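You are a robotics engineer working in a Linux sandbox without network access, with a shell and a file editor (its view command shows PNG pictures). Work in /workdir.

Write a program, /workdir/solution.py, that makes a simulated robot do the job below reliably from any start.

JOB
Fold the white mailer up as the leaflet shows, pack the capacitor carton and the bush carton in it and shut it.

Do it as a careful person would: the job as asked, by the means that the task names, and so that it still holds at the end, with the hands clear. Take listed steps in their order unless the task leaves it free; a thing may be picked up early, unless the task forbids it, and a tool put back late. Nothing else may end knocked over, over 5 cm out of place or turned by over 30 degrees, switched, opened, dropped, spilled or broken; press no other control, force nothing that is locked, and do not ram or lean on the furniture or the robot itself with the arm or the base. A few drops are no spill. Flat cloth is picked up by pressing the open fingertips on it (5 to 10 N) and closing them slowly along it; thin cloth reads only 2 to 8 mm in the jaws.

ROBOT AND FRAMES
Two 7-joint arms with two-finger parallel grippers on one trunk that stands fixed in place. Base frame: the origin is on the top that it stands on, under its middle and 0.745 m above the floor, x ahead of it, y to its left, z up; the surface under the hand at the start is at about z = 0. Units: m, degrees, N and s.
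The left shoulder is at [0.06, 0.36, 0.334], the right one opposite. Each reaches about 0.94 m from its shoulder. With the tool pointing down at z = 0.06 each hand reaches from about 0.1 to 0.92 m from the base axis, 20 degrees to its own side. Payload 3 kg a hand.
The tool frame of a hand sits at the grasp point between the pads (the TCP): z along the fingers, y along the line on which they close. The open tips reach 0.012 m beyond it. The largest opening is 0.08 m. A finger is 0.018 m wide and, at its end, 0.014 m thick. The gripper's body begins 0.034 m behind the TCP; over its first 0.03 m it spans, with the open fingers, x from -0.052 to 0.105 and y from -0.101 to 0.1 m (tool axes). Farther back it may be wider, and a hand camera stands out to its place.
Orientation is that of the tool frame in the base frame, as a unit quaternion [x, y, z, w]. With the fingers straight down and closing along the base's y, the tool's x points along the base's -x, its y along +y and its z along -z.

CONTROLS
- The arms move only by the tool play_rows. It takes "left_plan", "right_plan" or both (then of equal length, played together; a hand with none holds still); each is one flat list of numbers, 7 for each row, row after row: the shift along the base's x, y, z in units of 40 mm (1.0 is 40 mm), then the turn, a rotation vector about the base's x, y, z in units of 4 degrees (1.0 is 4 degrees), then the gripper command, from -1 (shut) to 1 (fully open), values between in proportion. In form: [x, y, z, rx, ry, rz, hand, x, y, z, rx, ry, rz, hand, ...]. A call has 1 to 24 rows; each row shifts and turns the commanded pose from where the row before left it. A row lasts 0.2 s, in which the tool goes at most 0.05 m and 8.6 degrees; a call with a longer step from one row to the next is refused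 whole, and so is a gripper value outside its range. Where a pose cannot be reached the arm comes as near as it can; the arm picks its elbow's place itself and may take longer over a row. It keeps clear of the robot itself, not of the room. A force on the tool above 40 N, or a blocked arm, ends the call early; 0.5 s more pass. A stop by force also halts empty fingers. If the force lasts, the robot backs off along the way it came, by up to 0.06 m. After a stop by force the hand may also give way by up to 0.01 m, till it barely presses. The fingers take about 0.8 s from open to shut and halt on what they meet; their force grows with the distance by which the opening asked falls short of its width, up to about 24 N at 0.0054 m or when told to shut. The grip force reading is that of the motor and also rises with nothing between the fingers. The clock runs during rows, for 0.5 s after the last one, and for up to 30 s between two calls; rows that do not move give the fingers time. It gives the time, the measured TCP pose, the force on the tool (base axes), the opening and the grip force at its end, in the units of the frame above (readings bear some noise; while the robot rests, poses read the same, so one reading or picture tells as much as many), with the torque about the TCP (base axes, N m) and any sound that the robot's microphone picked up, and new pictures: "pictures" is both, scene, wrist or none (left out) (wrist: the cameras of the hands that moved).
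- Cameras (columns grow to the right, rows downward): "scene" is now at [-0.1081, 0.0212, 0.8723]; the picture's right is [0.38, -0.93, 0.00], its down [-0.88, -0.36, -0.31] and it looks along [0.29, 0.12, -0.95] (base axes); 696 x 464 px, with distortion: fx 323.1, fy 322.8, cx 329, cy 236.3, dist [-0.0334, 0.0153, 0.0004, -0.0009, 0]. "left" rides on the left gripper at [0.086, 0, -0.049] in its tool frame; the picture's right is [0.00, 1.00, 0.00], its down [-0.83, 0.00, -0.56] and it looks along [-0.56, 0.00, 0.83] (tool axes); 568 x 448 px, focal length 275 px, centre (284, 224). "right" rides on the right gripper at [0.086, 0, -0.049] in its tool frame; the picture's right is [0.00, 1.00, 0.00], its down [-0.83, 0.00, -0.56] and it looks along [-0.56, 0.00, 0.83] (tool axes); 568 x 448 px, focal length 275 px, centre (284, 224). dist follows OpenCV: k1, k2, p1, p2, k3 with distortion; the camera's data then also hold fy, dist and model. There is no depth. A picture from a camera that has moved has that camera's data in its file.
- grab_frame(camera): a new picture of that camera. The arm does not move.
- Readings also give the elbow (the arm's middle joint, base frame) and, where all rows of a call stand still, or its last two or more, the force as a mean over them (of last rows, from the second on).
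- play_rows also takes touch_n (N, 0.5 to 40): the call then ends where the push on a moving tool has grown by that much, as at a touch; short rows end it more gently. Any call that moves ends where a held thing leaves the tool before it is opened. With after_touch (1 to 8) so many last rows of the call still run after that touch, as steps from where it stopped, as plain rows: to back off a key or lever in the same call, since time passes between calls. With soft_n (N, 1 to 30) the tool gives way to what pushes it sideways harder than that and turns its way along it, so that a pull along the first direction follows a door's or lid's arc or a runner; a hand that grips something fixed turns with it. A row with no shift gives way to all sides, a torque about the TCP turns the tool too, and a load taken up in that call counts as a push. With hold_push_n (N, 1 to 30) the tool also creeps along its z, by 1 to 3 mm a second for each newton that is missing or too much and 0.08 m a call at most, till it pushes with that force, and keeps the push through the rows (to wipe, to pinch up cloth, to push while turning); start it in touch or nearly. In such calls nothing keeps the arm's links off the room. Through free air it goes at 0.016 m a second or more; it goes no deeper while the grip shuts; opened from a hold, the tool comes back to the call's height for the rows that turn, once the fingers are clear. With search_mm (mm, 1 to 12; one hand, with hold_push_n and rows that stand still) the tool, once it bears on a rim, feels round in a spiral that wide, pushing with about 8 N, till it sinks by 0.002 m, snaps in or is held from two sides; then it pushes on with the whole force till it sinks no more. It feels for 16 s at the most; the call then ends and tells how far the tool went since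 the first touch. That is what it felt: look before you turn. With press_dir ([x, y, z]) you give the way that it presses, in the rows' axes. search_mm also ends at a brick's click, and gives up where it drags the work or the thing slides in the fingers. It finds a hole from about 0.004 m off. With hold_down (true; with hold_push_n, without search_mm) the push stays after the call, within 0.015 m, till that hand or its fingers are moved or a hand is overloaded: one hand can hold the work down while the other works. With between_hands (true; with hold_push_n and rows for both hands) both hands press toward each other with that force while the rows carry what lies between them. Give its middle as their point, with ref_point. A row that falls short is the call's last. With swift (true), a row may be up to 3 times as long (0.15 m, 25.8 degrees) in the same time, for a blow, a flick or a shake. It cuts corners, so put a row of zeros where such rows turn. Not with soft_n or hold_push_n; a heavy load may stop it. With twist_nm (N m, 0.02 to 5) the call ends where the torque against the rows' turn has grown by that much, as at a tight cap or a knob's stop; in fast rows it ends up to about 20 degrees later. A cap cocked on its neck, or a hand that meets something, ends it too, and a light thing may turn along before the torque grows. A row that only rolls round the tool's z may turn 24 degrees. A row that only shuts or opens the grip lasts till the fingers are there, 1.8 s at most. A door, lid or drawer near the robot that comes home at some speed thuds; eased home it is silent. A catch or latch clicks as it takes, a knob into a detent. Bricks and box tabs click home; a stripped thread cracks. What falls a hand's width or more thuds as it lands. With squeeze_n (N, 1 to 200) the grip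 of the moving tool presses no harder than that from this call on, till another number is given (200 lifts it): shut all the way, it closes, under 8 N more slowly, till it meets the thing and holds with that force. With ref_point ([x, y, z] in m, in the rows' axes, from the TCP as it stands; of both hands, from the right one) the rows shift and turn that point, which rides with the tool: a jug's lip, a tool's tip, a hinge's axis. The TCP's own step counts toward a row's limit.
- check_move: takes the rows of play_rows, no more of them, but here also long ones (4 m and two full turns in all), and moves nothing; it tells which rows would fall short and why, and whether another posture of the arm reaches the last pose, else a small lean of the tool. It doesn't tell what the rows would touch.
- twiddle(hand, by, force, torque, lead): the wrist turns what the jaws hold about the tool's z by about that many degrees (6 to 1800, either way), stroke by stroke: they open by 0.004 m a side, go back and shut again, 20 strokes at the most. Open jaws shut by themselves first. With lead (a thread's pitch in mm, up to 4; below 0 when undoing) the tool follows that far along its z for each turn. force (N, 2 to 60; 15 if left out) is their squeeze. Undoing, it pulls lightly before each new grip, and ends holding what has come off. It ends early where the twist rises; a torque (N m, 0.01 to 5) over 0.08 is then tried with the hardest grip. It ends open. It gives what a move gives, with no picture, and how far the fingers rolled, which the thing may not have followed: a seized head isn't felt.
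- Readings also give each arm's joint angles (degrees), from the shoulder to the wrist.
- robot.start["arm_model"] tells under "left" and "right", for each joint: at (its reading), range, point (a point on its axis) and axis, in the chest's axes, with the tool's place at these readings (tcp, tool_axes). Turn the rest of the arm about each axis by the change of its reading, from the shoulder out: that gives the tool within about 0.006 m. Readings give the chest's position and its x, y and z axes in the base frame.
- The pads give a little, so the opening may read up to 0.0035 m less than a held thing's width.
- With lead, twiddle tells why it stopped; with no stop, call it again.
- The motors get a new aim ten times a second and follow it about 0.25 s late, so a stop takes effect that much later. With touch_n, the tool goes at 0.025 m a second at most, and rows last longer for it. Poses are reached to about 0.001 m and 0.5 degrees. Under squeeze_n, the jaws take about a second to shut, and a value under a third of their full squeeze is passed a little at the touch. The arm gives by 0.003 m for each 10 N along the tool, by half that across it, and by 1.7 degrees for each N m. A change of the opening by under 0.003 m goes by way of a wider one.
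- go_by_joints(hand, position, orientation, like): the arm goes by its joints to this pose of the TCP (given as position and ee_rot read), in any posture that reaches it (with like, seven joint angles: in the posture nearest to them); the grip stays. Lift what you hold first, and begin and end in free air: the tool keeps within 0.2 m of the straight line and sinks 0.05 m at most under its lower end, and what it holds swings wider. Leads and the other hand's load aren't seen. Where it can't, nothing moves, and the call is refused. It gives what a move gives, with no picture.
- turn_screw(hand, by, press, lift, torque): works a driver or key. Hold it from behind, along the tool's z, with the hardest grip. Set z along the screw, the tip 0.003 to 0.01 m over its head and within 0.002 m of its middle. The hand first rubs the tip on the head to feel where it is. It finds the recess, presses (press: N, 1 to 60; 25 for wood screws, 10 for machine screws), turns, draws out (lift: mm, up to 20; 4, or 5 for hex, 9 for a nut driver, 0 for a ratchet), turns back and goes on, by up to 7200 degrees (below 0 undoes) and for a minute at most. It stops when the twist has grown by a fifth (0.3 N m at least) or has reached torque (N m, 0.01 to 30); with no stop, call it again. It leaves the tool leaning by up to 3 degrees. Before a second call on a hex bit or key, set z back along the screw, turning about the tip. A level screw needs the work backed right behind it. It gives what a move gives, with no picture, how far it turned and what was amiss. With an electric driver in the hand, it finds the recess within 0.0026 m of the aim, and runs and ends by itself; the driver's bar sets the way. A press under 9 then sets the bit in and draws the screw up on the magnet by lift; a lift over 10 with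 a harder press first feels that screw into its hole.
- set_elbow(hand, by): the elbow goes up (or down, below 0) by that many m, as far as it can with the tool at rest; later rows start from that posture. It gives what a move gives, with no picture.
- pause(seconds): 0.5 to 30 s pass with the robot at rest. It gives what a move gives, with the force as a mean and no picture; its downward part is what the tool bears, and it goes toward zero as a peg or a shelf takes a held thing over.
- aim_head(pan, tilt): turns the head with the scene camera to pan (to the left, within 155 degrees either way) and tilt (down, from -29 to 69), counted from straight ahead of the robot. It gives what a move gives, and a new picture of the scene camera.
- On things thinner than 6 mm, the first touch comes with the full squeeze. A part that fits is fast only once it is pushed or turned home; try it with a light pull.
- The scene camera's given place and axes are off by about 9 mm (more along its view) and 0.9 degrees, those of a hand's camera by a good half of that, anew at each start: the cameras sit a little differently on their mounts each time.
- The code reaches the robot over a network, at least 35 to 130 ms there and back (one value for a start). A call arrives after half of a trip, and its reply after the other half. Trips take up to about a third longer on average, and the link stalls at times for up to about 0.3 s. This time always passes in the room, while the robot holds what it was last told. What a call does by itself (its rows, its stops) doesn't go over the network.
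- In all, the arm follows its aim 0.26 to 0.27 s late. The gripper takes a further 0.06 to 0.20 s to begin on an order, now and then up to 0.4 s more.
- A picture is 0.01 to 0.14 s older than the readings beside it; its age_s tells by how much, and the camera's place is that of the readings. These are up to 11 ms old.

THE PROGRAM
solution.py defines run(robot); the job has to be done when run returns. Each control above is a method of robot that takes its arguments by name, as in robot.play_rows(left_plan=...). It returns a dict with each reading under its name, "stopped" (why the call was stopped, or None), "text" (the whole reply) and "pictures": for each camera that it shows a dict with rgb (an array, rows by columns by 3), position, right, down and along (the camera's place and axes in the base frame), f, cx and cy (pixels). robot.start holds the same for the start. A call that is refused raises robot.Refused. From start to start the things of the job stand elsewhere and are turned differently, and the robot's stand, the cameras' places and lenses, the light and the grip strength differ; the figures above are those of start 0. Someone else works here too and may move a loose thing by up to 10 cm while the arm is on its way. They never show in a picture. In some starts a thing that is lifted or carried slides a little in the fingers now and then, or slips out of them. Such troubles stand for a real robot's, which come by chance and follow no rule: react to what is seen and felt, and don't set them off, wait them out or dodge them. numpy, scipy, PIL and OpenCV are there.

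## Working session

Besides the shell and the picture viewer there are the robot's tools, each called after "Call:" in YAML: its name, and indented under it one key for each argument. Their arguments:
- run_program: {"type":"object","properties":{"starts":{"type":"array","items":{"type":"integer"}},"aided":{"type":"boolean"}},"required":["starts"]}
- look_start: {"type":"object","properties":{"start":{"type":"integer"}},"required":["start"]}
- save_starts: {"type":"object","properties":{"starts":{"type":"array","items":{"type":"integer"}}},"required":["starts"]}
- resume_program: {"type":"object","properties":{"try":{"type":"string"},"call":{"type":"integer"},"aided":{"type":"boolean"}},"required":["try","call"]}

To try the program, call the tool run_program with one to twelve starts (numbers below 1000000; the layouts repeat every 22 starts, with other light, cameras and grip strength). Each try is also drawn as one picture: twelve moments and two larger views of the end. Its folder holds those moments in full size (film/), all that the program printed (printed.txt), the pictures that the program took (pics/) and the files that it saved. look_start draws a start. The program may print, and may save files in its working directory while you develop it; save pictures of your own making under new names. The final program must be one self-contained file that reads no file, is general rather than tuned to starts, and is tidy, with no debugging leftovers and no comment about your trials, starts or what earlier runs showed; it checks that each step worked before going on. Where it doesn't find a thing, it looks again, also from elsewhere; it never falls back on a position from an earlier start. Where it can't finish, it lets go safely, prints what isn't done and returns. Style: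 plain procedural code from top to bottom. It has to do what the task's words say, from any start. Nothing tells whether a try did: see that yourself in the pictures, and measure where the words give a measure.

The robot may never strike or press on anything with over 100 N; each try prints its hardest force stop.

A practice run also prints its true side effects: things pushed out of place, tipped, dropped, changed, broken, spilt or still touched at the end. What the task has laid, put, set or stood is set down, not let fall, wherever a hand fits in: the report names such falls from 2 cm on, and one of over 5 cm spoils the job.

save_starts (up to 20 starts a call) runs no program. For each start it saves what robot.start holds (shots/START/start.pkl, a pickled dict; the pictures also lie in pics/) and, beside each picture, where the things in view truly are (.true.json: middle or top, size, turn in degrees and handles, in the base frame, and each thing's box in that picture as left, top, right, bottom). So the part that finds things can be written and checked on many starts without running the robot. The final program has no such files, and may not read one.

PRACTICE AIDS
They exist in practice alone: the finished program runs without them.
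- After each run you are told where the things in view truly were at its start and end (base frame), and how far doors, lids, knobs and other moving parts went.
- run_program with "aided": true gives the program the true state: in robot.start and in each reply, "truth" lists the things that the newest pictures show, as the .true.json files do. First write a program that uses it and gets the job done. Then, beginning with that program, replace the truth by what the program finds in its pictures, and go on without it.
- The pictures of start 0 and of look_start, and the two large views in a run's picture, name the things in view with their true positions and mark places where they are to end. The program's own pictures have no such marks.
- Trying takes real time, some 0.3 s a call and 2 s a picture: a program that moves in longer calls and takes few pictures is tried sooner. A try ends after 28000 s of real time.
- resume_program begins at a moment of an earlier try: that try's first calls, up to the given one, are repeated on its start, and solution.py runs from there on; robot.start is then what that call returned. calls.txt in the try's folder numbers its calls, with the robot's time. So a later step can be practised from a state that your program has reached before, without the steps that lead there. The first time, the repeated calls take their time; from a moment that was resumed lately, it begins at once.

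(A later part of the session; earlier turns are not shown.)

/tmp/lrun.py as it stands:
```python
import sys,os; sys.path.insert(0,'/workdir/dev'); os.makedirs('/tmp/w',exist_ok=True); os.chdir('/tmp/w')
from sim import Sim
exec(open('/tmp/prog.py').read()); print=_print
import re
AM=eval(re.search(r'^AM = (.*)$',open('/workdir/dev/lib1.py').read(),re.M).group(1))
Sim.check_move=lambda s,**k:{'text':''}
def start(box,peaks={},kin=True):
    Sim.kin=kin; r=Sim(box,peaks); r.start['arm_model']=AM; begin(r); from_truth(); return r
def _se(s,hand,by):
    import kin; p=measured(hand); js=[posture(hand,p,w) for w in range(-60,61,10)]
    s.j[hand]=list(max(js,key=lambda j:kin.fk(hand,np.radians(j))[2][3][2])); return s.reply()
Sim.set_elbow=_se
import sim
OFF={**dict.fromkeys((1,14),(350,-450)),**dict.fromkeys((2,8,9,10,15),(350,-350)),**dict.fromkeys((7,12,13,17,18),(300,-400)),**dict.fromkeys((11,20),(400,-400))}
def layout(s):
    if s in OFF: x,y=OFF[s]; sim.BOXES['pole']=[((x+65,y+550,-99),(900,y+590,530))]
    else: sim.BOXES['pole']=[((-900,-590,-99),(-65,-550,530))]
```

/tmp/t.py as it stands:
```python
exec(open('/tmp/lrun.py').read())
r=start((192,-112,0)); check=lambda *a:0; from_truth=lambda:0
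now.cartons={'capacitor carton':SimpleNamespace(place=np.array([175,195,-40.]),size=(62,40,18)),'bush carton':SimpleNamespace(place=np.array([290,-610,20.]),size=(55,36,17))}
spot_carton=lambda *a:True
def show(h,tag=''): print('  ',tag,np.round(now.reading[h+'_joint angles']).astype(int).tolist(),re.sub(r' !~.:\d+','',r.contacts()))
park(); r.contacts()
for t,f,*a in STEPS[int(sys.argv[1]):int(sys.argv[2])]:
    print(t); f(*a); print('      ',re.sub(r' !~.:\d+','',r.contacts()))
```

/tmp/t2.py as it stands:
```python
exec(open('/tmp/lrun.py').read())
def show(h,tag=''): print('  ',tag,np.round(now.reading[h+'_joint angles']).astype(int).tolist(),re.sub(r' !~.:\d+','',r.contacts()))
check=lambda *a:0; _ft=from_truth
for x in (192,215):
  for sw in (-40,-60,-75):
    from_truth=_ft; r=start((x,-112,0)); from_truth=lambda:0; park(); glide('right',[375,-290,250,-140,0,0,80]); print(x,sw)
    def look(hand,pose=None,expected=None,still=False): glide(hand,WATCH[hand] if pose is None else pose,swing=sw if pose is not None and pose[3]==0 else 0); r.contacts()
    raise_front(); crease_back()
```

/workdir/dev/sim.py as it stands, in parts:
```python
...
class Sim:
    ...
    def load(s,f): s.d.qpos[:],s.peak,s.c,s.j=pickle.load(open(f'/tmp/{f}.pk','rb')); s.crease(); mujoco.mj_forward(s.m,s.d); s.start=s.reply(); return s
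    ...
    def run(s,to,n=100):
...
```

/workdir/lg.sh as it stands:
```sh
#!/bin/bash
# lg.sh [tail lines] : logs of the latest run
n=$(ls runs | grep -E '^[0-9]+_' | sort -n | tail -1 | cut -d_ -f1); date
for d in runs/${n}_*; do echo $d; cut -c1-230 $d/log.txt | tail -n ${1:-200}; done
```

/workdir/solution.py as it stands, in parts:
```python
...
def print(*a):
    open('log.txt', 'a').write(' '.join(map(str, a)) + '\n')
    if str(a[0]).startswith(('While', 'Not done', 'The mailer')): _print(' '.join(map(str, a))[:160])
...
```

Call:
run_program:
  starts: [0,7,3,1]
  aided: true

```text
start 0: the program ran to its end; ended at 207 s after 206 calls; force stops 1, the hardest at 40 N; side effects: spares mailer back is still touched; spares mailer front is still touched; picture: runs/114_start0/film.png
truly, at the start (base frame, m): white mailer middle [0.19, -0.055, 0.002], turned 111.0 degrees; capacitor carton middle [0.035, 0.228, 0.009], turned -47.0 degrees; white mailer inside top [0.187, -0.057, 0.003], turned 111.0 degrees; bush carton middle [0.17, 0.215, 0.009], turned -129.0 degrees; mailer leaflet middle [0.495, -0.199, 0.133], turned -80.0 degrees; yellow t-shirt middle [0.311, 0.308, 0.032], its own corners (two of the hem, then the upper outer ends) [[0.29, 0.365, 0.001], [0.337, 0.315, 0.001], [0.301, 0.202, 0.004], [0.275, 0.28, 0.001]], the middle of its top edge [0.278, 0.293, 0.059], 18% lying open; switch base leaflet middle [0.579, 0.662, 0.468], turned -90.0 degrees; green shorts middle [0.601, 0.264, 0.031], its own corners (two of the hem, then the upper outer ends) [[0.638, 0.233, 0.001], [0.675, 0.33, 0.002], [0.484, 0.33, 0.002], [0.559, 0.211, 0.002]], the middle of its top edge [0.5, 0.178, 0.001], 22% lying open; white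 mailer left front ear middle [0.304, -0.127, 0.002], turned to -0.0 degrees (shut 90.0, open 0.0); white mailer front wall middle [0.267, -0.026, 0.002], turned to 0.0 degrees (shut 90.0, open 0.0); white mailer right front ear middle [0.227, 0.075, 0.002], turned to -0.0 degrees (shut 90.0, open 0.0); white mailer left outer wall middle [0.233, -0.165, 0.002], turned to -0.0 degrees (shut 90.0, open 0.0); white mailer left wall top middle [0.245, -0.196, 0.002], turned to 0.0 degrees (shut 90.0, open 0.0); white mailer left inner wall middle [0.256, -0.226, 0.002], turned to 0.0 degrees (shut 90.0, open 0.0)
truly, at the end (base frame, m): white mailer middle [0.191, -0.111, 0.002], turned 90.0 degrees; capacitor carton middle [0.191, 0.266, 0.009], turned -40.0 degrees; white mailer inside top [0.187, -0.111, 0.003], turned 90.0 degrees; bush carton middle [0.174, 0.195, 0.009], turned -84.0 degrees; white mailer back wall middle [0.109, -0.111, 0.002], turned to -0.0 degrees (shut 90.0, open 0.0); white mailer front wall middle [0.251, -0.111, 0.03], turned to 74.3 degrees (shut 90.0, open 0.0); white mailer right front ear middle [0.25, -0.003, 0.029], turned to 1.5 degrees (shut 90.0, open 0.0); white mailer right back ear middle [0.11, -0.004, 0.002], turned to 0.1 degrees (shut 90.0, open 0.0); white mailer lid middle [0.029, -0.112, 0.002], turned to 0.0 degrees (shut 90.0, open 0.0); white mailer right outer wall middle [0.191, 0.007, 0.002], turned to 0.3 degrees (shut 90.0, open 0.0); white mailer right lid wing middle [0.028, -0.013, 0.002], turned to 0.1 degrees (shut 90.0, open 0.0); white mailer left back ear middle [0.111, -0.219, 0.002], turned to 0.3 degrees (shut 90.0, open 0.0); white mailer right wall top middle [0.191, 0.039, 0.002], turned to -0.0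 degrees (shut 90.0, open 0.0); white mailer left front ear middle [0.251, -0.219, 0.029], turned to 0.3 degrees (shut 90.0, open 0.0); white mailer left outer wall middle [0.191, -0.229, 0.002], turned to 0.1 degrees (shut 90.0, open 0.0); white mailer left lid wing middle [0.028, -0.21, 0.002], turned to 0.2 degrees (shut 90.0, open 0.0)
truly, parts that move: white mailer left front ear turns from 90 (shut) to 0 (open) degrees: -0 at the start, -0 to 0.3 on the way, 0.3 at the end; white mailer front wall turns from 90 (shut) to 0 (open) degrees: 0 at the start, 0 to 126.9 on the way, 74.3 at the end; white mailer right front ear turns from 90 (shut) to 0 (open) degrees: -0 at the start, -0 to 1.5 on the way, 1.5 at the end; white mailer left outer wall turns from 90 (shut) to 0 (open) degrees: -0 at the start, -0 to 0.3 on the way, 0.1 at the end; white mailer left wall top turns from 90 (shut) to 0 (open) degrees: 0 at the start, 0 to 0 on the way, 0 at the end; white mailer left inner wall turns from 90 (shut) to 0 (open) degrees: 0 at the start, 0 to 0 on the way, 0 at the end; white mailer left back ear turns from 90 (shut) to 0 (open) degrees: 0 at the start, 0 to 0.3 on the way, 0.3 at the end; white mailer right inner wall turns from 90 (shut) to 0 (open) degrees: 0 at the start, 0 to 0 on the way, -0 at the end
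While creasing the back wall: stopped in row 5 (left hand): the force on the tool passed its limit at 40 N (the readings are from after the stop); the commanded

start 7: the program ran to its end; ended at 121 s after 109 calls; force stops 1, the hardest at 40 N; side effects: rack is still touched; spares mailer is still touched; picture: runs/114_start7/film.png
truly, at the start (base frame, m): white mailer middle [0.199, -0.273, 0.002], turned 80.0 degrees; capacitor carton middle [0.285, -0.654, 0.009], turned 165.0 degrees; white mailer inside top [0.195, -0.273, 0.003], turned 80.0 degrees; bush carton middle [0.132, -0.67, 0.009], turned 44.0 degrees; yellow t-shirt middle [-0.011, -0.708, 0.032], its own corners (two of the hem, then the upper outer ends) [[0.01, -0.765, 0.001], [-0.037, -0.715, 0.001], [-0.001, -0.602, 0.004], [0.025, -0.68, 0.001]], the middle of its top edge [0.022, -0.693, 0.059], 18% lying open; white mailer right front ear middle [0.297, -0.182, 0.002], turned to -0.0 degrees (shut 90.0, open 0.0); white mailer right inner wall middle [0.232, -0.093, 0.002], turned to 0.0 degrees (shut 90.0, open 0.0); white mailer right wall top middle [0.226, -0.125, 0.002], turned to 0.0 degrees (shut 90.0, open 0.0); white mailer right outer wall middle [0.22, -0.157, 0.002], turned to -0.0 degrees (shut 90.0, open 0.0)
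truly, at the end (base frame, m): white mailer middle [0.2, -0.112, 0.002], turned 90.0 degrees; capacitor carton middle [0.285, -0.654, 0.009], turned 165.0 degrees; white mailer inside top [0.196, -0.112, 0.003], turned 90.0 degrees; bush carton middle [0.132, -0.67, 0.009], turned 44.0 degrees; white mailer back wall middle [0.118, -0.112, 0.002], turned to -0.0 degrees (shut 90.0, open 0.0); white mailer right back ear middle [0.12, -0.004, 0.002], turned to 0.2 degrees (shut 90.0, open 0.0); white mailer right outer wall middle [0.2, 0.006, 0.002], turned to 0.1 degrees (shut 90.0, open 0.0); white mailer front wall middle [0.282, -0.112, 0.002], turned to 0.2 degrees (shut 90.0, open 0.0); white mailer lid middle [0.038, -0.112, 0.002], turned to 0.0 degrees (shut 90.0, open 0.0); white mailer right wall top middle [0.2, 0.039, 0.002], turned to 0.0 degrees (shut 90.0, open 0.0); white mailer left back ear middle [0.12, -0.22, 0.002], turned to 0.1 degrees (shut 90.0, open 0.0); white mailer left outer wall middle [0.201, -0.23, 0.002], turned to 0.0 degrees (shut 90.0, open 0.0); white mailer right front ear middle [0.281, -0.004, 0.002], turned to 0.1 degrees (shut 90.0, open 0.0); white mailer right lid wing middle [0.037, -0.014, 0.002], turned to 0.1 degrees (shut 90.0, open 0.0); white mailer right inner wall middle [0.2, 0.071, 0.002], turned to -0.0 degrees (shut 90.0, open 0.0); white mailer left lid wing middle [0.038, -0.211, 0.002], turned to 0.1 degrees (shut 90.0, open 0.0)
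truly, parts that move: white mailer right front ear turns from 90 (shut) to 0 (open) degrees: -0 at the start, -0 to 0.1 on the way, 0.1 at the end; white mailer right inner wall turns from 90 (shut) to 0 (open) degrees: 0 at the start, 0 to 0 on the way, -0 at the end; white mailer right wall top turns from 90 (shut) to 0 (open) degrees: 0 at the start, 0 to 0 on the way, 0 at the end; white mailer right outer wall turns from 90 (shut) to 0 (open) degrees: -0 at the start, -0 to 0.2 on the way, 0.1 at the end; white mailer left inner wall turns from 90 (shut) to 0 (open) degrees: 0 at the start, 0 to 0 on the way, 0 at the end; white mailer left wall top turns from 90 (shut) to 0 (open) degrees: 0 at the start, 0 to 0 on the way, 0 at the end; white mailer left outer wall turns from 90 (shut) to 0 (open) degrees: -0 at the start, -0 to 0.1 on the way, 0 at the end; white mailer left front ear turns from 90 (shut) to 0 (open) degrees: -0 at the start, -0 to 0.2 on the way, 0.2 at the end
While raising the front wall: stopped (left hand): the force on the tool passed its limit at 40 N (the readings are from after the stop); the commanded pose is

start 3: the program ran to its end; ended at 52 s after 45 calls; force stops 0; side effects: none; picture: runs/114_start3/film.png
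truly, at the start (base frame, m): white mailer middle [0.186, -0.077, 0.002], turned 162.0 degrees; capacitor carton middle [0.096, 0.127, 0.009], turned 58.0 degrees; white mailer inside top [0.185, -0.08, 0.003], turned 162.0 degrees; bush carton middle [0.183, 0.126, 0.009], turned 136.0 degrees; green shorts middle [0.601, 0.264, 0.031], its own corners (two of the hem, then the upper outer ends) [[0.638, 0.233, 0.001], [0.675, 0.33, 0.002], [0.484, 0.33, 0.002], [0.559, 0.211, 0.002]], the middle of its top edge [0.5, 0.178, 0.001], 22% lying open; mailer leaflet middle [0.519, -0.118, 0.133], turned -93.0 degrees; yellow t-shirt middle [0.311, 0.308, 0.032], its own corners (two of the hem, then the upper outer ends) [[0.29, 0.365, 0.001], [0.337, 0.315, 0.001], [0.301, 0.202, 0.004], [0.275, 0.28, 0.001]], the middle of its top edge [0.278, 0.293, 0.059], 18% lying open; switch base leaflet middle [0.579, 0.662, 0.468], turned -90.0 degrees; white mailer left inner wall middle [0.361, -0.132, 0.002], turned to 0.0 degrees (shut 90.0, open 0.0); white mailer left wall top middle [0.33, -0.122, 0.002], turned to 0.0 degrees (shut 90.0, open 0.0)
truly, at the end (base frame, m): white mailer middle [0.186, -0.077, 0.002], turned 162.0 degrees; capacitor carton middle [0.045, 0.095, 0.009], turned 58.0 degrees; white mailer inside top [0.185, -0.08, 0.003], turned 162.0 degrees; bush carton middle [0.174, 0.194, 0.009], turned 139.0 degrees; white mailer right front ear middle [0.108, 0.033, 0.002], turned to -0.0 degrees (shut 90.0, open 0.0); white mailer right wall top middle [0.043, -0.031, 0.002], turned to 0.0 degrees (shut 90.0, open 0.0); white mailer right outer wall middle [0.074, -0.041, 0.002], turned to -0.0 degrees (shut 90.0, open 0.0); white mailer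 right inner wall middle [0.012, -0.021, 0.002], turned to 0.0 degrees (shut 90.0, open 0.0); white mailer front wall middle [0.211, 0.001, 0.002], turned to 0.0 degrees (shut 90.0, open 0.0); white mailer right back ear middle [0.059, -0.121, 0.002], turned to 0.0 degrees (shut 90.0, open 0.0); white mailer left front ear middle [0.314, -0.032, 0.002], turned to -0.0 degrees (shut 90.0, open 0.0); yellow t-shirt middle [0.311, 0.308, 0.032], its own corners (two of the hem, then the upper outer ends) [[0.29, 0.365, 0.001], [0.337, 0.315, 0.001], [0.301, 0.202, 0.004], [0.275, 0.28, 0.001]], the middle of its top edge [0.278, 0.293, 0.059], 18% lying open; white mailer back wall middle [0.162, -0.155, 0.002], turned to -0.0 degrees (shut 90.0, open 0.0); white mailer left outer wall middle [0.299, -0.112, 0.002], turned to -0.0 degrees (shut 90.0, open 0.0); white mailer right lid wing middle [0.043, -0.202, 0.002], turned to 0.0 degrees (shut 90.0, open 0.0); white mailer left wall top middle [0.33, -0.122, 0.002], turned to 0.0 degrees (shut 90.0, open 0.0)
truly, parts that move: white mailer left inner wall turns from 90 (shut) to 0 (open) degrees: 0 at the start, 0 to 0 on the way, 0 at the end; white mailer left wall top turns from 90 (shut) to 0 (open) degrees: 0 at the start, 0 to 0 on the way, 0 at the end; white mailer left lid wing turns from 90 (shut) to 0 (open) degrees: 0 at the start, 0 to 0 on the way, 0 at the end; white mailer left front ear turns from 90 (shut) to 0 (open) degrees: -0 at the start, -0 to -0 on the way, -0 at the end; white mailer front wall turns from 90 (shut) to 0 (open) degrees: 0 at the start, 0 to 0 on the way, 0 at the end; white mailer left outer wall turns from 90 (shut) to 0 (open) degrees: -0 at the start, -0 to -0 on the way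, -0 at the end; white mailer right front ear turns from 90 (shut) to 0 (open) degrees: -0 at the start, -0 to -0 on the way, -0 at the end; white mailer right outer wall turns from 90 (shut) to 0 (open) degrees: -0 at the start, -0 to -0 on the way, -0 at the end
While clearing the table: the capacitor carton is not in the jaws

start 1: the program ran to its end; ended at 120 s after 98 calls; force stops 0; side effects: spares mailer is still touched; picture: runs/114_start1/film.png
truly, at the start (base frame, m): white mailer middle [0.283, -0.33, 0.002], turned 123.0 degrees; capacitor carton middle [0.134, -0.583, 0.009], turned -54.0 degrees; white mailer inside top [0.28, -0.332, 0.003], turned 123.0 degrees; bush carton middle [0.171, -0.707, 0.009], turned 13.0 degrees; yellow t-shirt middle [0.039, -0.758, 0.032], its own corners (two of the hem, then the upper outer ends) [[0.06, -0.815, 0.001], [0.013, -0.765, 0.001], [0.049, -0.652, 0.004], [0.074, -0.73, 0.001]], the middle of its top edge [0.072, -0.743, 0.059], 18% lying open; white mailer right front ear middle [0.293, -0.195, 0.002], turned to -0.0 degrees (shut 90.0, open 0.0); white mailer front wall middle [0.352, -0.286, 0.002], turned to 0.0 degrees (shut 90.0, open 0.0); white mailer right wall top middle [0.202, -0.203, 0.002], turned to 0.0 degrees (shut 90.0, open 0.0); white mailer right outer wall middle [0.22, -0.23, 0.002], turned to -0.0 degrees (shut 90.0, open 0.0); white mailer right inner wall middle [0.185, -0.175, 0.002], turned to 0.0 degrees (shut 90.0, open 0.0); green shorts middle [-0.251, -0.714, 0.031], its own corners (two of the hem, then the upper outer ends) [[-0.288, -0.683, 0.001], [-0.325, -0.78, 0.002], [-0.134, -0.78, 0.002], [-0.21, -0.661, 0.002]], the middle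 of its top edge [-0.15, -0.628, 0.001], 22% lying open; white mailer left lid wing middle [0.199, -0.5, 0.002], turned to 0.0 degrees (shut 90.0, open 0.0); white mailer left front ear middle [0.409, -0.377, 0.002], turned to -0.0 degrees (shut 90.0, open 0.0); white mailer tuck flap middle [0.082, -0.459, 0.002], turned to -0.0 degrees (shut 90.0, open 0.0)
truly, at the end (base frame, m): white mailer middle [0.215, -0.112, 0.002], turned 90.0 degrees; white mailer inside top [0.211, -0.112, 0.003], turned 90.0 degrees; bush carton middle [0.171, -0.707, 0.009], turned 13.0 degrees; white mailer back wall middle [0.133, -0.112, 0.002], turned to 0.0 degrees (shut 90.0, open 0.0); white mailer right front ear middle [0.292, -0.004, 0.016], turned to 0.1 degrees (shut 90.0, open 0.0); white mailer front wall middle [0.293, -0.111, 0.016], turned to 30.2 degrees (shut 90.0, open 0.0); white mailer right back ear middle [0.134, -0.004, 0.002], turned to 0.3 degrees (shut 90.0, open 0.0); white mailer right outer wall middle [0.215, 0.006, 0.002], turned to 0.2 degrees (shut 90.0, open 0.0); white mailer lid middle [0.053, -0.112, 0.002], turned to -0.0 degrees (shut 90.0, open 0.0); white mailer right wall top middle [0.215, 0.039, 0.002], turned to -0.0 degrees (shut 90.0, open 0.0); white mailer left back ear middle [0.135, -0.22, 0.002], turned to 0.0 degrees (shut 90.0, open 0.0); white mailer left outer wall middle [0.216, -0.23, 0.002], turned to 0.0 degrees (shut 90.0, open 0.0); white mailer right lid wing middle [0.052, -0.014, 0.002], turned to 0.2 degrees (shut 90.0, open 0.0); white mailer right inner wall middle [0.215, 0.071, 0.002], turned to -0.0 degrees (shut 90.0, open 0.0); white mailer left front ear middle [0.293, -0.219, 0.016], turned to 0.1 degrees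 (shut 90.0, open 0.0); white mailer left lid wing middle [0.053, -0.211, 0.002], turned to 0.0 degrees (shut 90.0, open 0.0)
truly, parts that move: white mailer right front ear turns from 90 (shut) to 0 (open) degrees: -0 at the start, -0 to 0.1 on the way, 0.1 at the end; white mailer front wall turns from 90 (shut) to 0 (open) degrees: 0 at the start, 0 to 65.6 on the way, 30.2 at the end; white mailer right wall top turns from 90 (shut) to 0 (open) degrees: 0 at the start, 0 to 0 on the way, -0 at the end; white mailer right outer wall turns from 90 (shut) to 0 (open) degrees: -0 at the start, -0 to 0.3 on the way, 0.2 at the end; white mailer right inner wall turns from 90 (shut) to 0 (open) degrees: 0 at the start, 0 to 0 on the way, -0 at the end; white mailer left lid wing turns from 90 (shut) to 0 (open) degrees: 0 at the start, 0 to 0 on the way, 0 at the end; white mailer left front ear turns from 90 (shut) to 0 (open) degrees: -0 at the start, -0 to 0.1 on the way, 0.1 at the end; white mailer tuck flap turns from 90 (shut) to 0 (open) degrees: -0 at the start, -0 to -0 on the way, -0 at the end
While raising the front wall: stopped in row 2 (left hand): the arm was blocked (arm near the other arm); the commanded pose is now the measured one stopped in
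```

```bash
cd /workdir; ./lg.sh
```

```text
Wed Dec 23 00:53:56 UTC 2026
runs/114_start0
0 finding the things t 1.1 box [0. 0. 0.]
1 clearing the table t 11.9 box [190. -55.  21.]
  gripped -39 0 r 79,259,8 F 0,-0,0 w54  @190,-55,21 t0 J 77,37,2,117,-4,26,-60 
  gripped -56 30 r -42,320,10 F 0,-0,0 w40  @190,-55,21 t0 J 55,46,40,126,40,-10,-86 
   MOVED yellow t-shirt [0.311, 0.308, 0.032] [0.312, 0.31, 0.03]
2 measuring the left camera t 72.4 box [190. -55.  21.]
3 placing the blank t 81.1 box [190. -55.  21.]
   slot (1, 1) 4 4
  slot l -0,88,6 F -1,0,5 w31  @190,-56,21 t0 J 64,27,8,137,-2,52,5 
4 measuring the right camera t 106.5 box [ 192. -112.    0.]
5 raising the front wall t 125.5 box [ 192. -112.    0.]
  press r -37,22,3 F -1,-6,23 w80  @192,-112,0 t0 J 55,17,22,169,35,-5,41 
  push l 120,41,3 F 12,3,0 w0  @192,-111,0 t0 J 42,31,14,141,-4,-2,-122 
  lifted l 83,41,55 F 9,1,11 w0 F=67 @191,-111,0 t0 J 23,24,35,145,1,8,-126 
  up l 68,67,50 F 3,-0,-2 w0 F=82 @191,-111,0 t0 J 5,30,48,142,15,25,-144 
  elbow l 67,66,50 F 3,1,-0 w0  @191,-111,0 t0 J 24,23,32,140,35,30,-158 
  over l 32,65,37 F 4,1,-0 w0 F=127 @191,-111,0 t0 J 21,31,32,135,34,44,-158 
6 creasing the back wall t 200.0 box [ 191. -111.    0.]
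  press r -66,20,3 F -4,-1,24 w80 F=75 @191,-111,0 t0 J 56,18,27,170,37,-7,44 
   !! ['stopped in row 5 (left hand): the force on the tool passed its limit at 40 N (the readings are from after the stop); the commanded pose is now the measured one']
While creasing the back wall: stopped in row 5 (left hand): the force on the tool passed its limit at 40 N (the readings are from after the stop); the commanded pose is now the measured one stopped in row 5 (left hand): the force 
  TROUBLE l 85,34,20 F 0,-1,1 w0  @191,-111,0 t0 J 45,27,15,144,-3,-1,-119 
  TROUBLE r -66,20,3 F 1,1,1 w80  @191,-111,0 t0 J 56,17,26,170,37,-7,44 
runs/114_start1
0 finding the things t 1.1 box [0. 0. 0.]
1 clearing the table t 12.1 box [ 283. -330.   33.]
2 measuring the left camera t 15.9 box [ 283. -330.   33.]
3 placing the blank t 30.0 box [ 283. -330.   33.]
   slot (1, 1) 8 8
  slot l -0,88,6 F -0,-0,3 w31  @283,-331,33 t0 J 75,68,-7,56,14,91,10 
4 measuring the right camera t 61.0 box [ 216. -112.    0.]
5 raising the front wall t 79.3 box [ 216. -112.    0.]
  press r -38,22,3 F -3,-4,23 w80  @216,-112,0 t0 J 53,17,18,168,29,-3,42 
  push l 119,41,4 F 10,1,0 w0  @216,-112,0 t0 J 38,32,15,139,-8,-0,-122 
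  lifted l 84,41,55 F 6,2,7 w0 F=66 @215,-112,0 t0 J 20,25,36,142,-2,11,-126 
   !! ['stopped in row 2 (left hand): the arm was blocked (arm near the other arm); the commanded pose is now the measured one']
While raising the front wall: stopped in row 2 (left hand): the arm was blocked (arm near the other arm); the commanded pose is now the measured one stopped in row 2 (left hand): the arm was blocked (arm near the other arm); the c
  TROUBLE l 124,66,51 F -0,0,0 w0 F=30 @215,-112,0 t0 J 35,22,19,144,10,5,-138 
  TROUBLE r -38,22,4 F 0,-0,-0 w80  @215,-112,0 t0 J 53,17,18,168,29,-3,42 
runs/114_start3
0 finding the things t 1.1 box [0. 0. 0.]
1 clearing the table t 13.5 box [186. -77.  72.]
  gripped -44 0 r 192,64,8 F -0,-0,0 w36  @186,-77,72 t0 J 72,29,3,134,-6,17,-56 
  gripped -122 0 r 166,149,7 F 0,-0,0 w0  @186,-77,72 t0 J 67,29,15,136,-25,17,46 
While clearing the table: the capacitor carton is not in the jaws
  TROUBLE l 396,-128,330 F 0,0,0 w80  @186,-77,72 t0 J 16,-30,-0,146,-0,63,-74 
  TROUBLE r 166,149,7 F 0,-0,0 w0  @186,-77,72 t0 J 67,29,15,136,-25,17,46 
runs/114_start7
0 finding the things t 1.1 box [0. 0. 0.]
1 clearing the table t 12.4 box [ 199. -273.  -10.]
2 measuring the left camera t 16.7 box [ 199. -273.  -10.]
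3 placing the blank t 28.5 box [ 199. -273.  -10.]
   slot (1, -1) 5 5
  slot l -0,74,6 F -1,1,5 w31  @198,-274,-10 t0 J 49,45,15,130,-32,-24,-190 
   !! ['left hand out of reach, approached as far as the arm can: row 1 (row 1: joint 6, 7 at its end (1 is at the shoulder); short by 0.011 m and 1.0 degrees)']
   slot (1, 1) 2 2
  slot l -0,88,6 F -1,1,5 w32  @200,-155,-10 t0 J 76,36,-1,118,-16,60,-13 
4 measuring the right camera t 80.6 box [ 200. -112.    0.]
5 raising the front wall t 99.6 box [ 200. -112.    0.]
  press r -38,22,3 F -4,-4,26 w80  @200,-112,0 t0 J 54,17,20,169,34,-4,41 
   !! ['stopped (left hand): the force on the tool passed its limit at 40 N (the readings are from after the stop); the commanded pose is now the measured one']
While raising the front wall: stopped (left hand): the force on the tool passed its limit at 40 N (the readings are from after the stop); the commanded pose is now the measured one stopped (left hand): the force on the tool passed
  TROUBLE l 82,174,270 F -1,0,-0 w80  @200,-112,0 t0 J 53,-28,0,154,-0,53,-76 
  TROUBLE r -38,22,4 F 0,-1,0 w80  @200,-112,0 t0 J 55,17,20,169,34,-4,41 
```

```bash
cd /workdir; for d in runs/114_*; do echo $d; ls -l --time-style=full-iso $d | grep -E " (s[0-9]+.pkl|log.txt|film|solution.py)$" | awk '{print $7,$9}' | cut -c1-8,19- | sort | tr '\n' ' '; echo; ls $d/v*.pkl | wc -l; done; nproc; python3 - <<'E'
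import glob,os,pickle
for f in sorted(glob.glob('/workdir/runs/114_start0/v*.pkl')):
    v=pickle.load(open(f,'rb')); print(round(os.path.getmtime(f))%1000,v['reading']['time_s'],end='; ')
E
grep -B3 -A22 "arm was blocked" runs/114_start1/texts.txt | grep -E "position|rot|joint angles|stopped|force"| cut -c1-160; awk '{print $4}' runs/114_start0/calls.txt | sort | uniq -c
```

```text
runs/114_start0
00:46:12 solution.py 00:46:14 s00.pkl 00:46:34 s01.pkl 00:49:42 s02.pkl 00:49:52 s03.pkl 00:50:26 s04.pkl 00:50:47 s05.pkl 00:52:48 s06.pkl 00:53:06 log.txt 00:53:52 film 
25
runs/114_start1
00:46:15 solution.py 00:46:17 s00.pkl 00:46:38 s01.pkl 00:46:42 s02.pkl 00:47:03 s03.pkl 00:47:54 s04.pkl 00:48:17 s05.pkl 00:49:31 log.txt 00:49:56 film 
17
runs/114_start3
00:46:09 solution.py 00:46:11 s00.pkl 00:46:32 s01.pkl 00:47:25 log.txt 00:47:44 film 
10
runs/114_start7
00:46:16 solution.py 00:46:18 s00.pkl 00:46:40 s01.pkl 00:46:44 s02.pkl 00:47:01 s03.pkl 00:48:19 s04.pkl 00:48:45 s05.pkl 00:49:20 log.txt 00:49:52 film 
18
2
789 11.9; 791 11.9; 793 11.9; 793 11.9; 795 11.9; 809 22.6; 814 24.1; 841 39.7; 843 40.7; 885 44.5; 973 62.4; 986 75.3; 991 79.7; 993 81.1; 996 83.4; 0 86.3; 27 106.5; 35 115.0; 41 120.2; 44 122.6; 50 128.6; 54 131.1; 79 150.7; 169 200.0; 181 205.6; stopped in row 2 (left hand): the arm was blocked (arm near the other arm); the commanded pose is now the measured one
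     60 check_move
     67 go_by_joints
     25 grab_frame
      2 pause
     51 play_rows
      1 set_elbow
```

View /workdir/runs/114_start0/film.png

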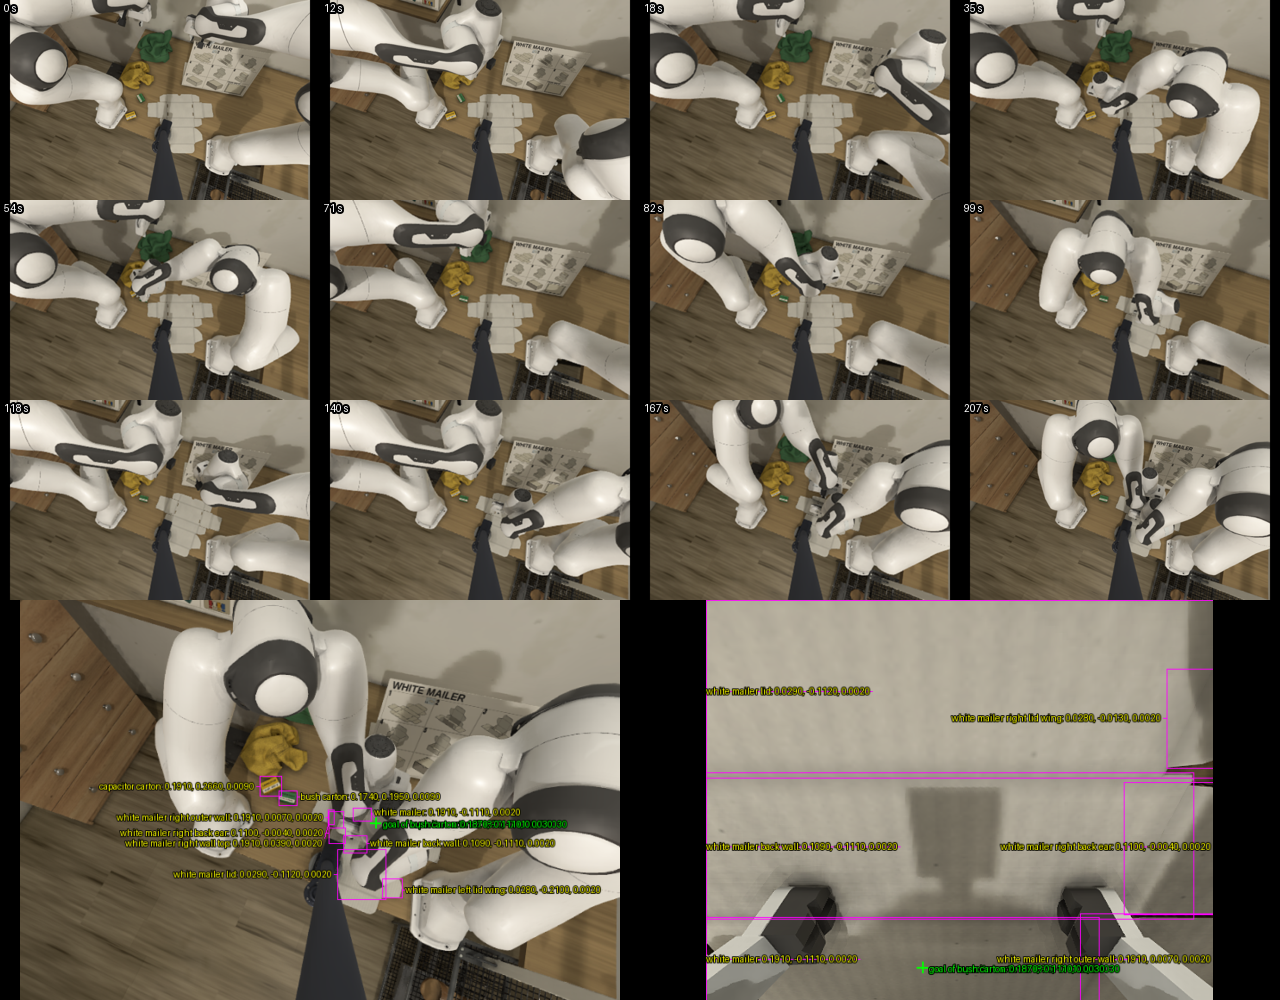

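```bash
cd /workdir
grep -n -A16 "def flip\|def front" dev/t1.py dev/t2.py | cut -c1-260 | head -60; sed -n 14,20p dev/sim.py | cut -c1-420; sed -n 82,103p dev/sim.py | cut -c1-260; cp /tmp/lrun.py /tmp/t.py dev/
```

```text
dev/t1.py:1:def front():
dev/t1.py-2-    A,H='left','right'
dev/t1.py-3-    go(A,up(S['c'][A],150)); fly(A,[400,60,220,20,0,0,0])
dev/t1.py-4-    P=lambda z,x=-38:B(x,28,z,-180,4,gap=80)
dev/t1.py-5-    fly(H,[330,-90,170,-180,0,0,80]); go(H,[250,-100,90,-180,0,0,80],P(40),P(7)); go(H,P(2),P(-6,-37),step=1.2,rest=2,guard=False); show(H,'hold',True); locate()
dev/t1.py-6-    go(A,B(130,28,130,0))
dev/t1.py-7-    lift(A,(52.5,28),0,58.5,70,over=6,lean=8)
dev/t1.py-8-    def Q(a,r=48,off=0): return B(52.5+r*cosd(a)+(1.5+off)*sind(a),28,1.5+r*sind(a)-(1.5+off)*cosd(a),0,np.interp(a,[50,100,130],[0,30,42]),0,0,by=(-9,0,0))
dev/t1.py-9-    go(A,B(125,28,60,0),B(120,28,20,0)); 
dev/t1.py-10-    go(A,*[Q(a,off=o) for a,o in ((45,8),(60,6),(75,5),(90,4))],step=8); show(A,90)
dev/t1.py-11-    for a in (105,120,130): go(A,Q(a,off=1),step=6,rest=1); show(A,a)
dev/t1.py-12-    S['robot'].pause(seconds=25); go(A,Q(105,off=1),Q(80,off=5),B(120,28,70,0,10),step=10); show(A,'rest')
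dev/t1.py-13-    go(A,[400,60,220,20,0,0,0])
dev/t1.py-14-def shove(goal):
dev/t1.py-15-    H='right'
dev/t1.py-16-    go(H,B(-38,28,6,-180,4,gap=80),step=4); show(H,'unloaded'); go(H,B(30,0,6,-180,0,gap=80)); show(H,'near'); P=lambda:B(42.5,0,5,-180,0,gap=80); go(H,P(),step=2); show(H,'at')
dev/t1.py-17-    way=[]; b0=S['box'].copy(); d=np.array(goal)-b0
--
dev/t1.py:26:def flip(dx=84,dy=-15):
dev/t1.py-27-    h,H='left','right'; y=20
dev/t1.py-28-    P=lambda z,x=-66:B(x,y,z,-180,4,gap=80)
dev/t1.py-29-    go(H,alter(H,z=S['c'][H][2]+15),step=4); go(H,P(9)); go(H,P(-4),step=1.2,rest=2,guard=False); show(H,'hold',True); locate()
dev/t1.py-30-    def Q(a,r,d=0): return B(-52.5+r*cosd(a),y,1.7+r*sind(a)-d,0,np.interp(a,[10,47],[0,24]),-4,0,by=(-9,0,0))
dev/t1.py-31-    go(h,Q(0,130,-20),Q(0,125,-4)); go(h,Q(0,110),step=4); go(h,Q(0,102),step=1.2,rest=1); show(h,'push',True)
dev/t1.py-32-    go(h,*[Q(a,np.interp(a,[20,47],[102,105])) for a in np.linspace(0,47,20)[1:]],rest=1); show(h,47)
dev/t1.py-33-    go(h,Q(35,106),Q(22,106),Q(20,106)+[10,0,0,0,0,0,0],step=10); show(h,'eased'); go(h,alter(h,z=140),[290,80,170,20,0,0,80])
dev/t1.py-34-    go(H,P(5.5),step=3); go(H,B(30,0,5.5,-180,gap=80),step=10); R=lambda:B(42.5,0,5.5,-180,gap=80); go(H,R(),step=3); show(H,'rocked',True)
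dev/t1.py-35-    carry(H,R,[(294,-106,0)]); go(H,B(20,0,5.5,-180,gap=80)); show(H,'shoved',True); locate()
dev/t1.py-36-    go(H,B(10,-126,14,-160,gap=80)); show(H,'pre',True)
dev/t1.py-37-    S['swing'][H]=-60; settle(H); show(H,'swivel',True)
dev/t1.py-38-    press(H,28,-124,-160)
    PAN+=[(n+' outer wall','white mailer',(0,88*s),(s,0),107,[rect(-53.6,53.6,88*s,147.5*s)]),(n+' wall top',n+' outer wall',(0,147.5*s),(s,0),100,[rect(-50,50,147.5*s,154*s)]),
      (n+' inner wall',n+' wall top',(0,154*s),(s,0),99,[[(49.5,154*s),(47,209.5*s),(-47,209.5*s),(-49.5,154*s)],rect(18.5,36.5,209.5*s,212*s),rect(-36.5,-18.5,209.5*s,212*s)]),
      (n+' lid wing','lid',(0,77*s),(s,0),90,[[(-v,u*s) for u,v in ((77,113.5),(90,117.5),(105,129),(115,141),(125.5,156),(125.5,187),(77,204))]])]
def blk(x0,x1,y0,y1,h0,h1): return prism(rect(x0,x1,y0,y1),-h0,-h1)
cam=[tuple(np.array([86,0,-61.3])+a*np.array([-.83,0,-.56])+[0,b,0]+c*np.array([-.56,0,.83])) for a in (-21,21) for b in (-21,21) for c in (-20,4)]
HAND={'body':blk(-20,20,-100,100,46,47)+blk(-30,30,-100,100,85,112),'block':blk(-52,-30,-17,17,56,98),'cam':cam,'arm':blk(20,95,-15,15,85,108),'wrist':prism([(44*np.cos(a),44*np.sin(a)) for a in np.arange(12)*np.pi/6],-112,-260)}
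FING=lambda s:{'tip':blk(-9,9,0,14*s,0,18),'fin':blk(-8.5,8.5,2*s,13.5*s,17,18)+blk(-10,10,2*s,24*s,32,50)}
    def run(s,to,n=100):
        if s.kin:
            for h in to: s.put(h,*to[h])
            return s.gaps()
        d=s.d; m=s.m; a={h:list(v) for h,v in s.c.items()}; s.c.update(to); H=[]; e=np.zeros(3); f6=np.zeros(6)
        m0=d.mocap_pos.copy()
        for h in to: s.arm(h,*to[h][:2])
        m1=d.mocap_pos.copy(); s.gaps()
        for h in a:
            t=np.arange(1,n+1)[:,None]/n; R=Rot.from_rotvec(t*Rot.from_matrix(s.c[h][1]@a[h][1].T).as_rotvec())*Rot.from_matrix(a[h][1])
            H.append((m.joint(h).qposadr[0],m.joint(h).dofadr[0],a[h][0]+t*(s.c[h][0]-a[h][0])+R.apply([0,0,.0123]),np.ascontiguousarray(np.roll(R.as_quat(),1,1)),a[h][2]+t[:,0]*(s.c[h][2]-a[h][2]),s.sq[h]))
        for k in range(n):
            for q,v,P,Q,G,sq in H:
                d.qfrc_applied[v:v+3]=2700*(P[k]-d.qpos[q:q+3])-100*d.qvel[v:v+3]; mujoco.mju_subQuat(e,Q[k],d.qpos[q+3:q+7]); d.qfrc_applied[v+3:v+6]=34*e-1.1*d.qvel[v+3:v+6]
                d.qfrc_applied[v+6:v+8]=.75*min(max(4400*(G[k]-(G[k]<1e-4)*.005-d.qpos[q+7]-d.qpos[q+8]),-sq),24)
            d.mocap_pos[:]=m0+(m1-m0)*(k+1)/n; mujoco.mj_step(m,d)
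            if k%5==0:
                s.crease()
                for i in range(d.ncon):
                    n1,n2=sorted(m.geom(g).name.split('#')[0] for g in d.contact[i].geom)
                    if n1[1]=='.' or 'table' not in (n1,n2):
                        mujoco.mj_contactForce(m,d,i,f6); s.con[n1,n2]=max(s.con.get((n1,n2),0),f6[0])
```

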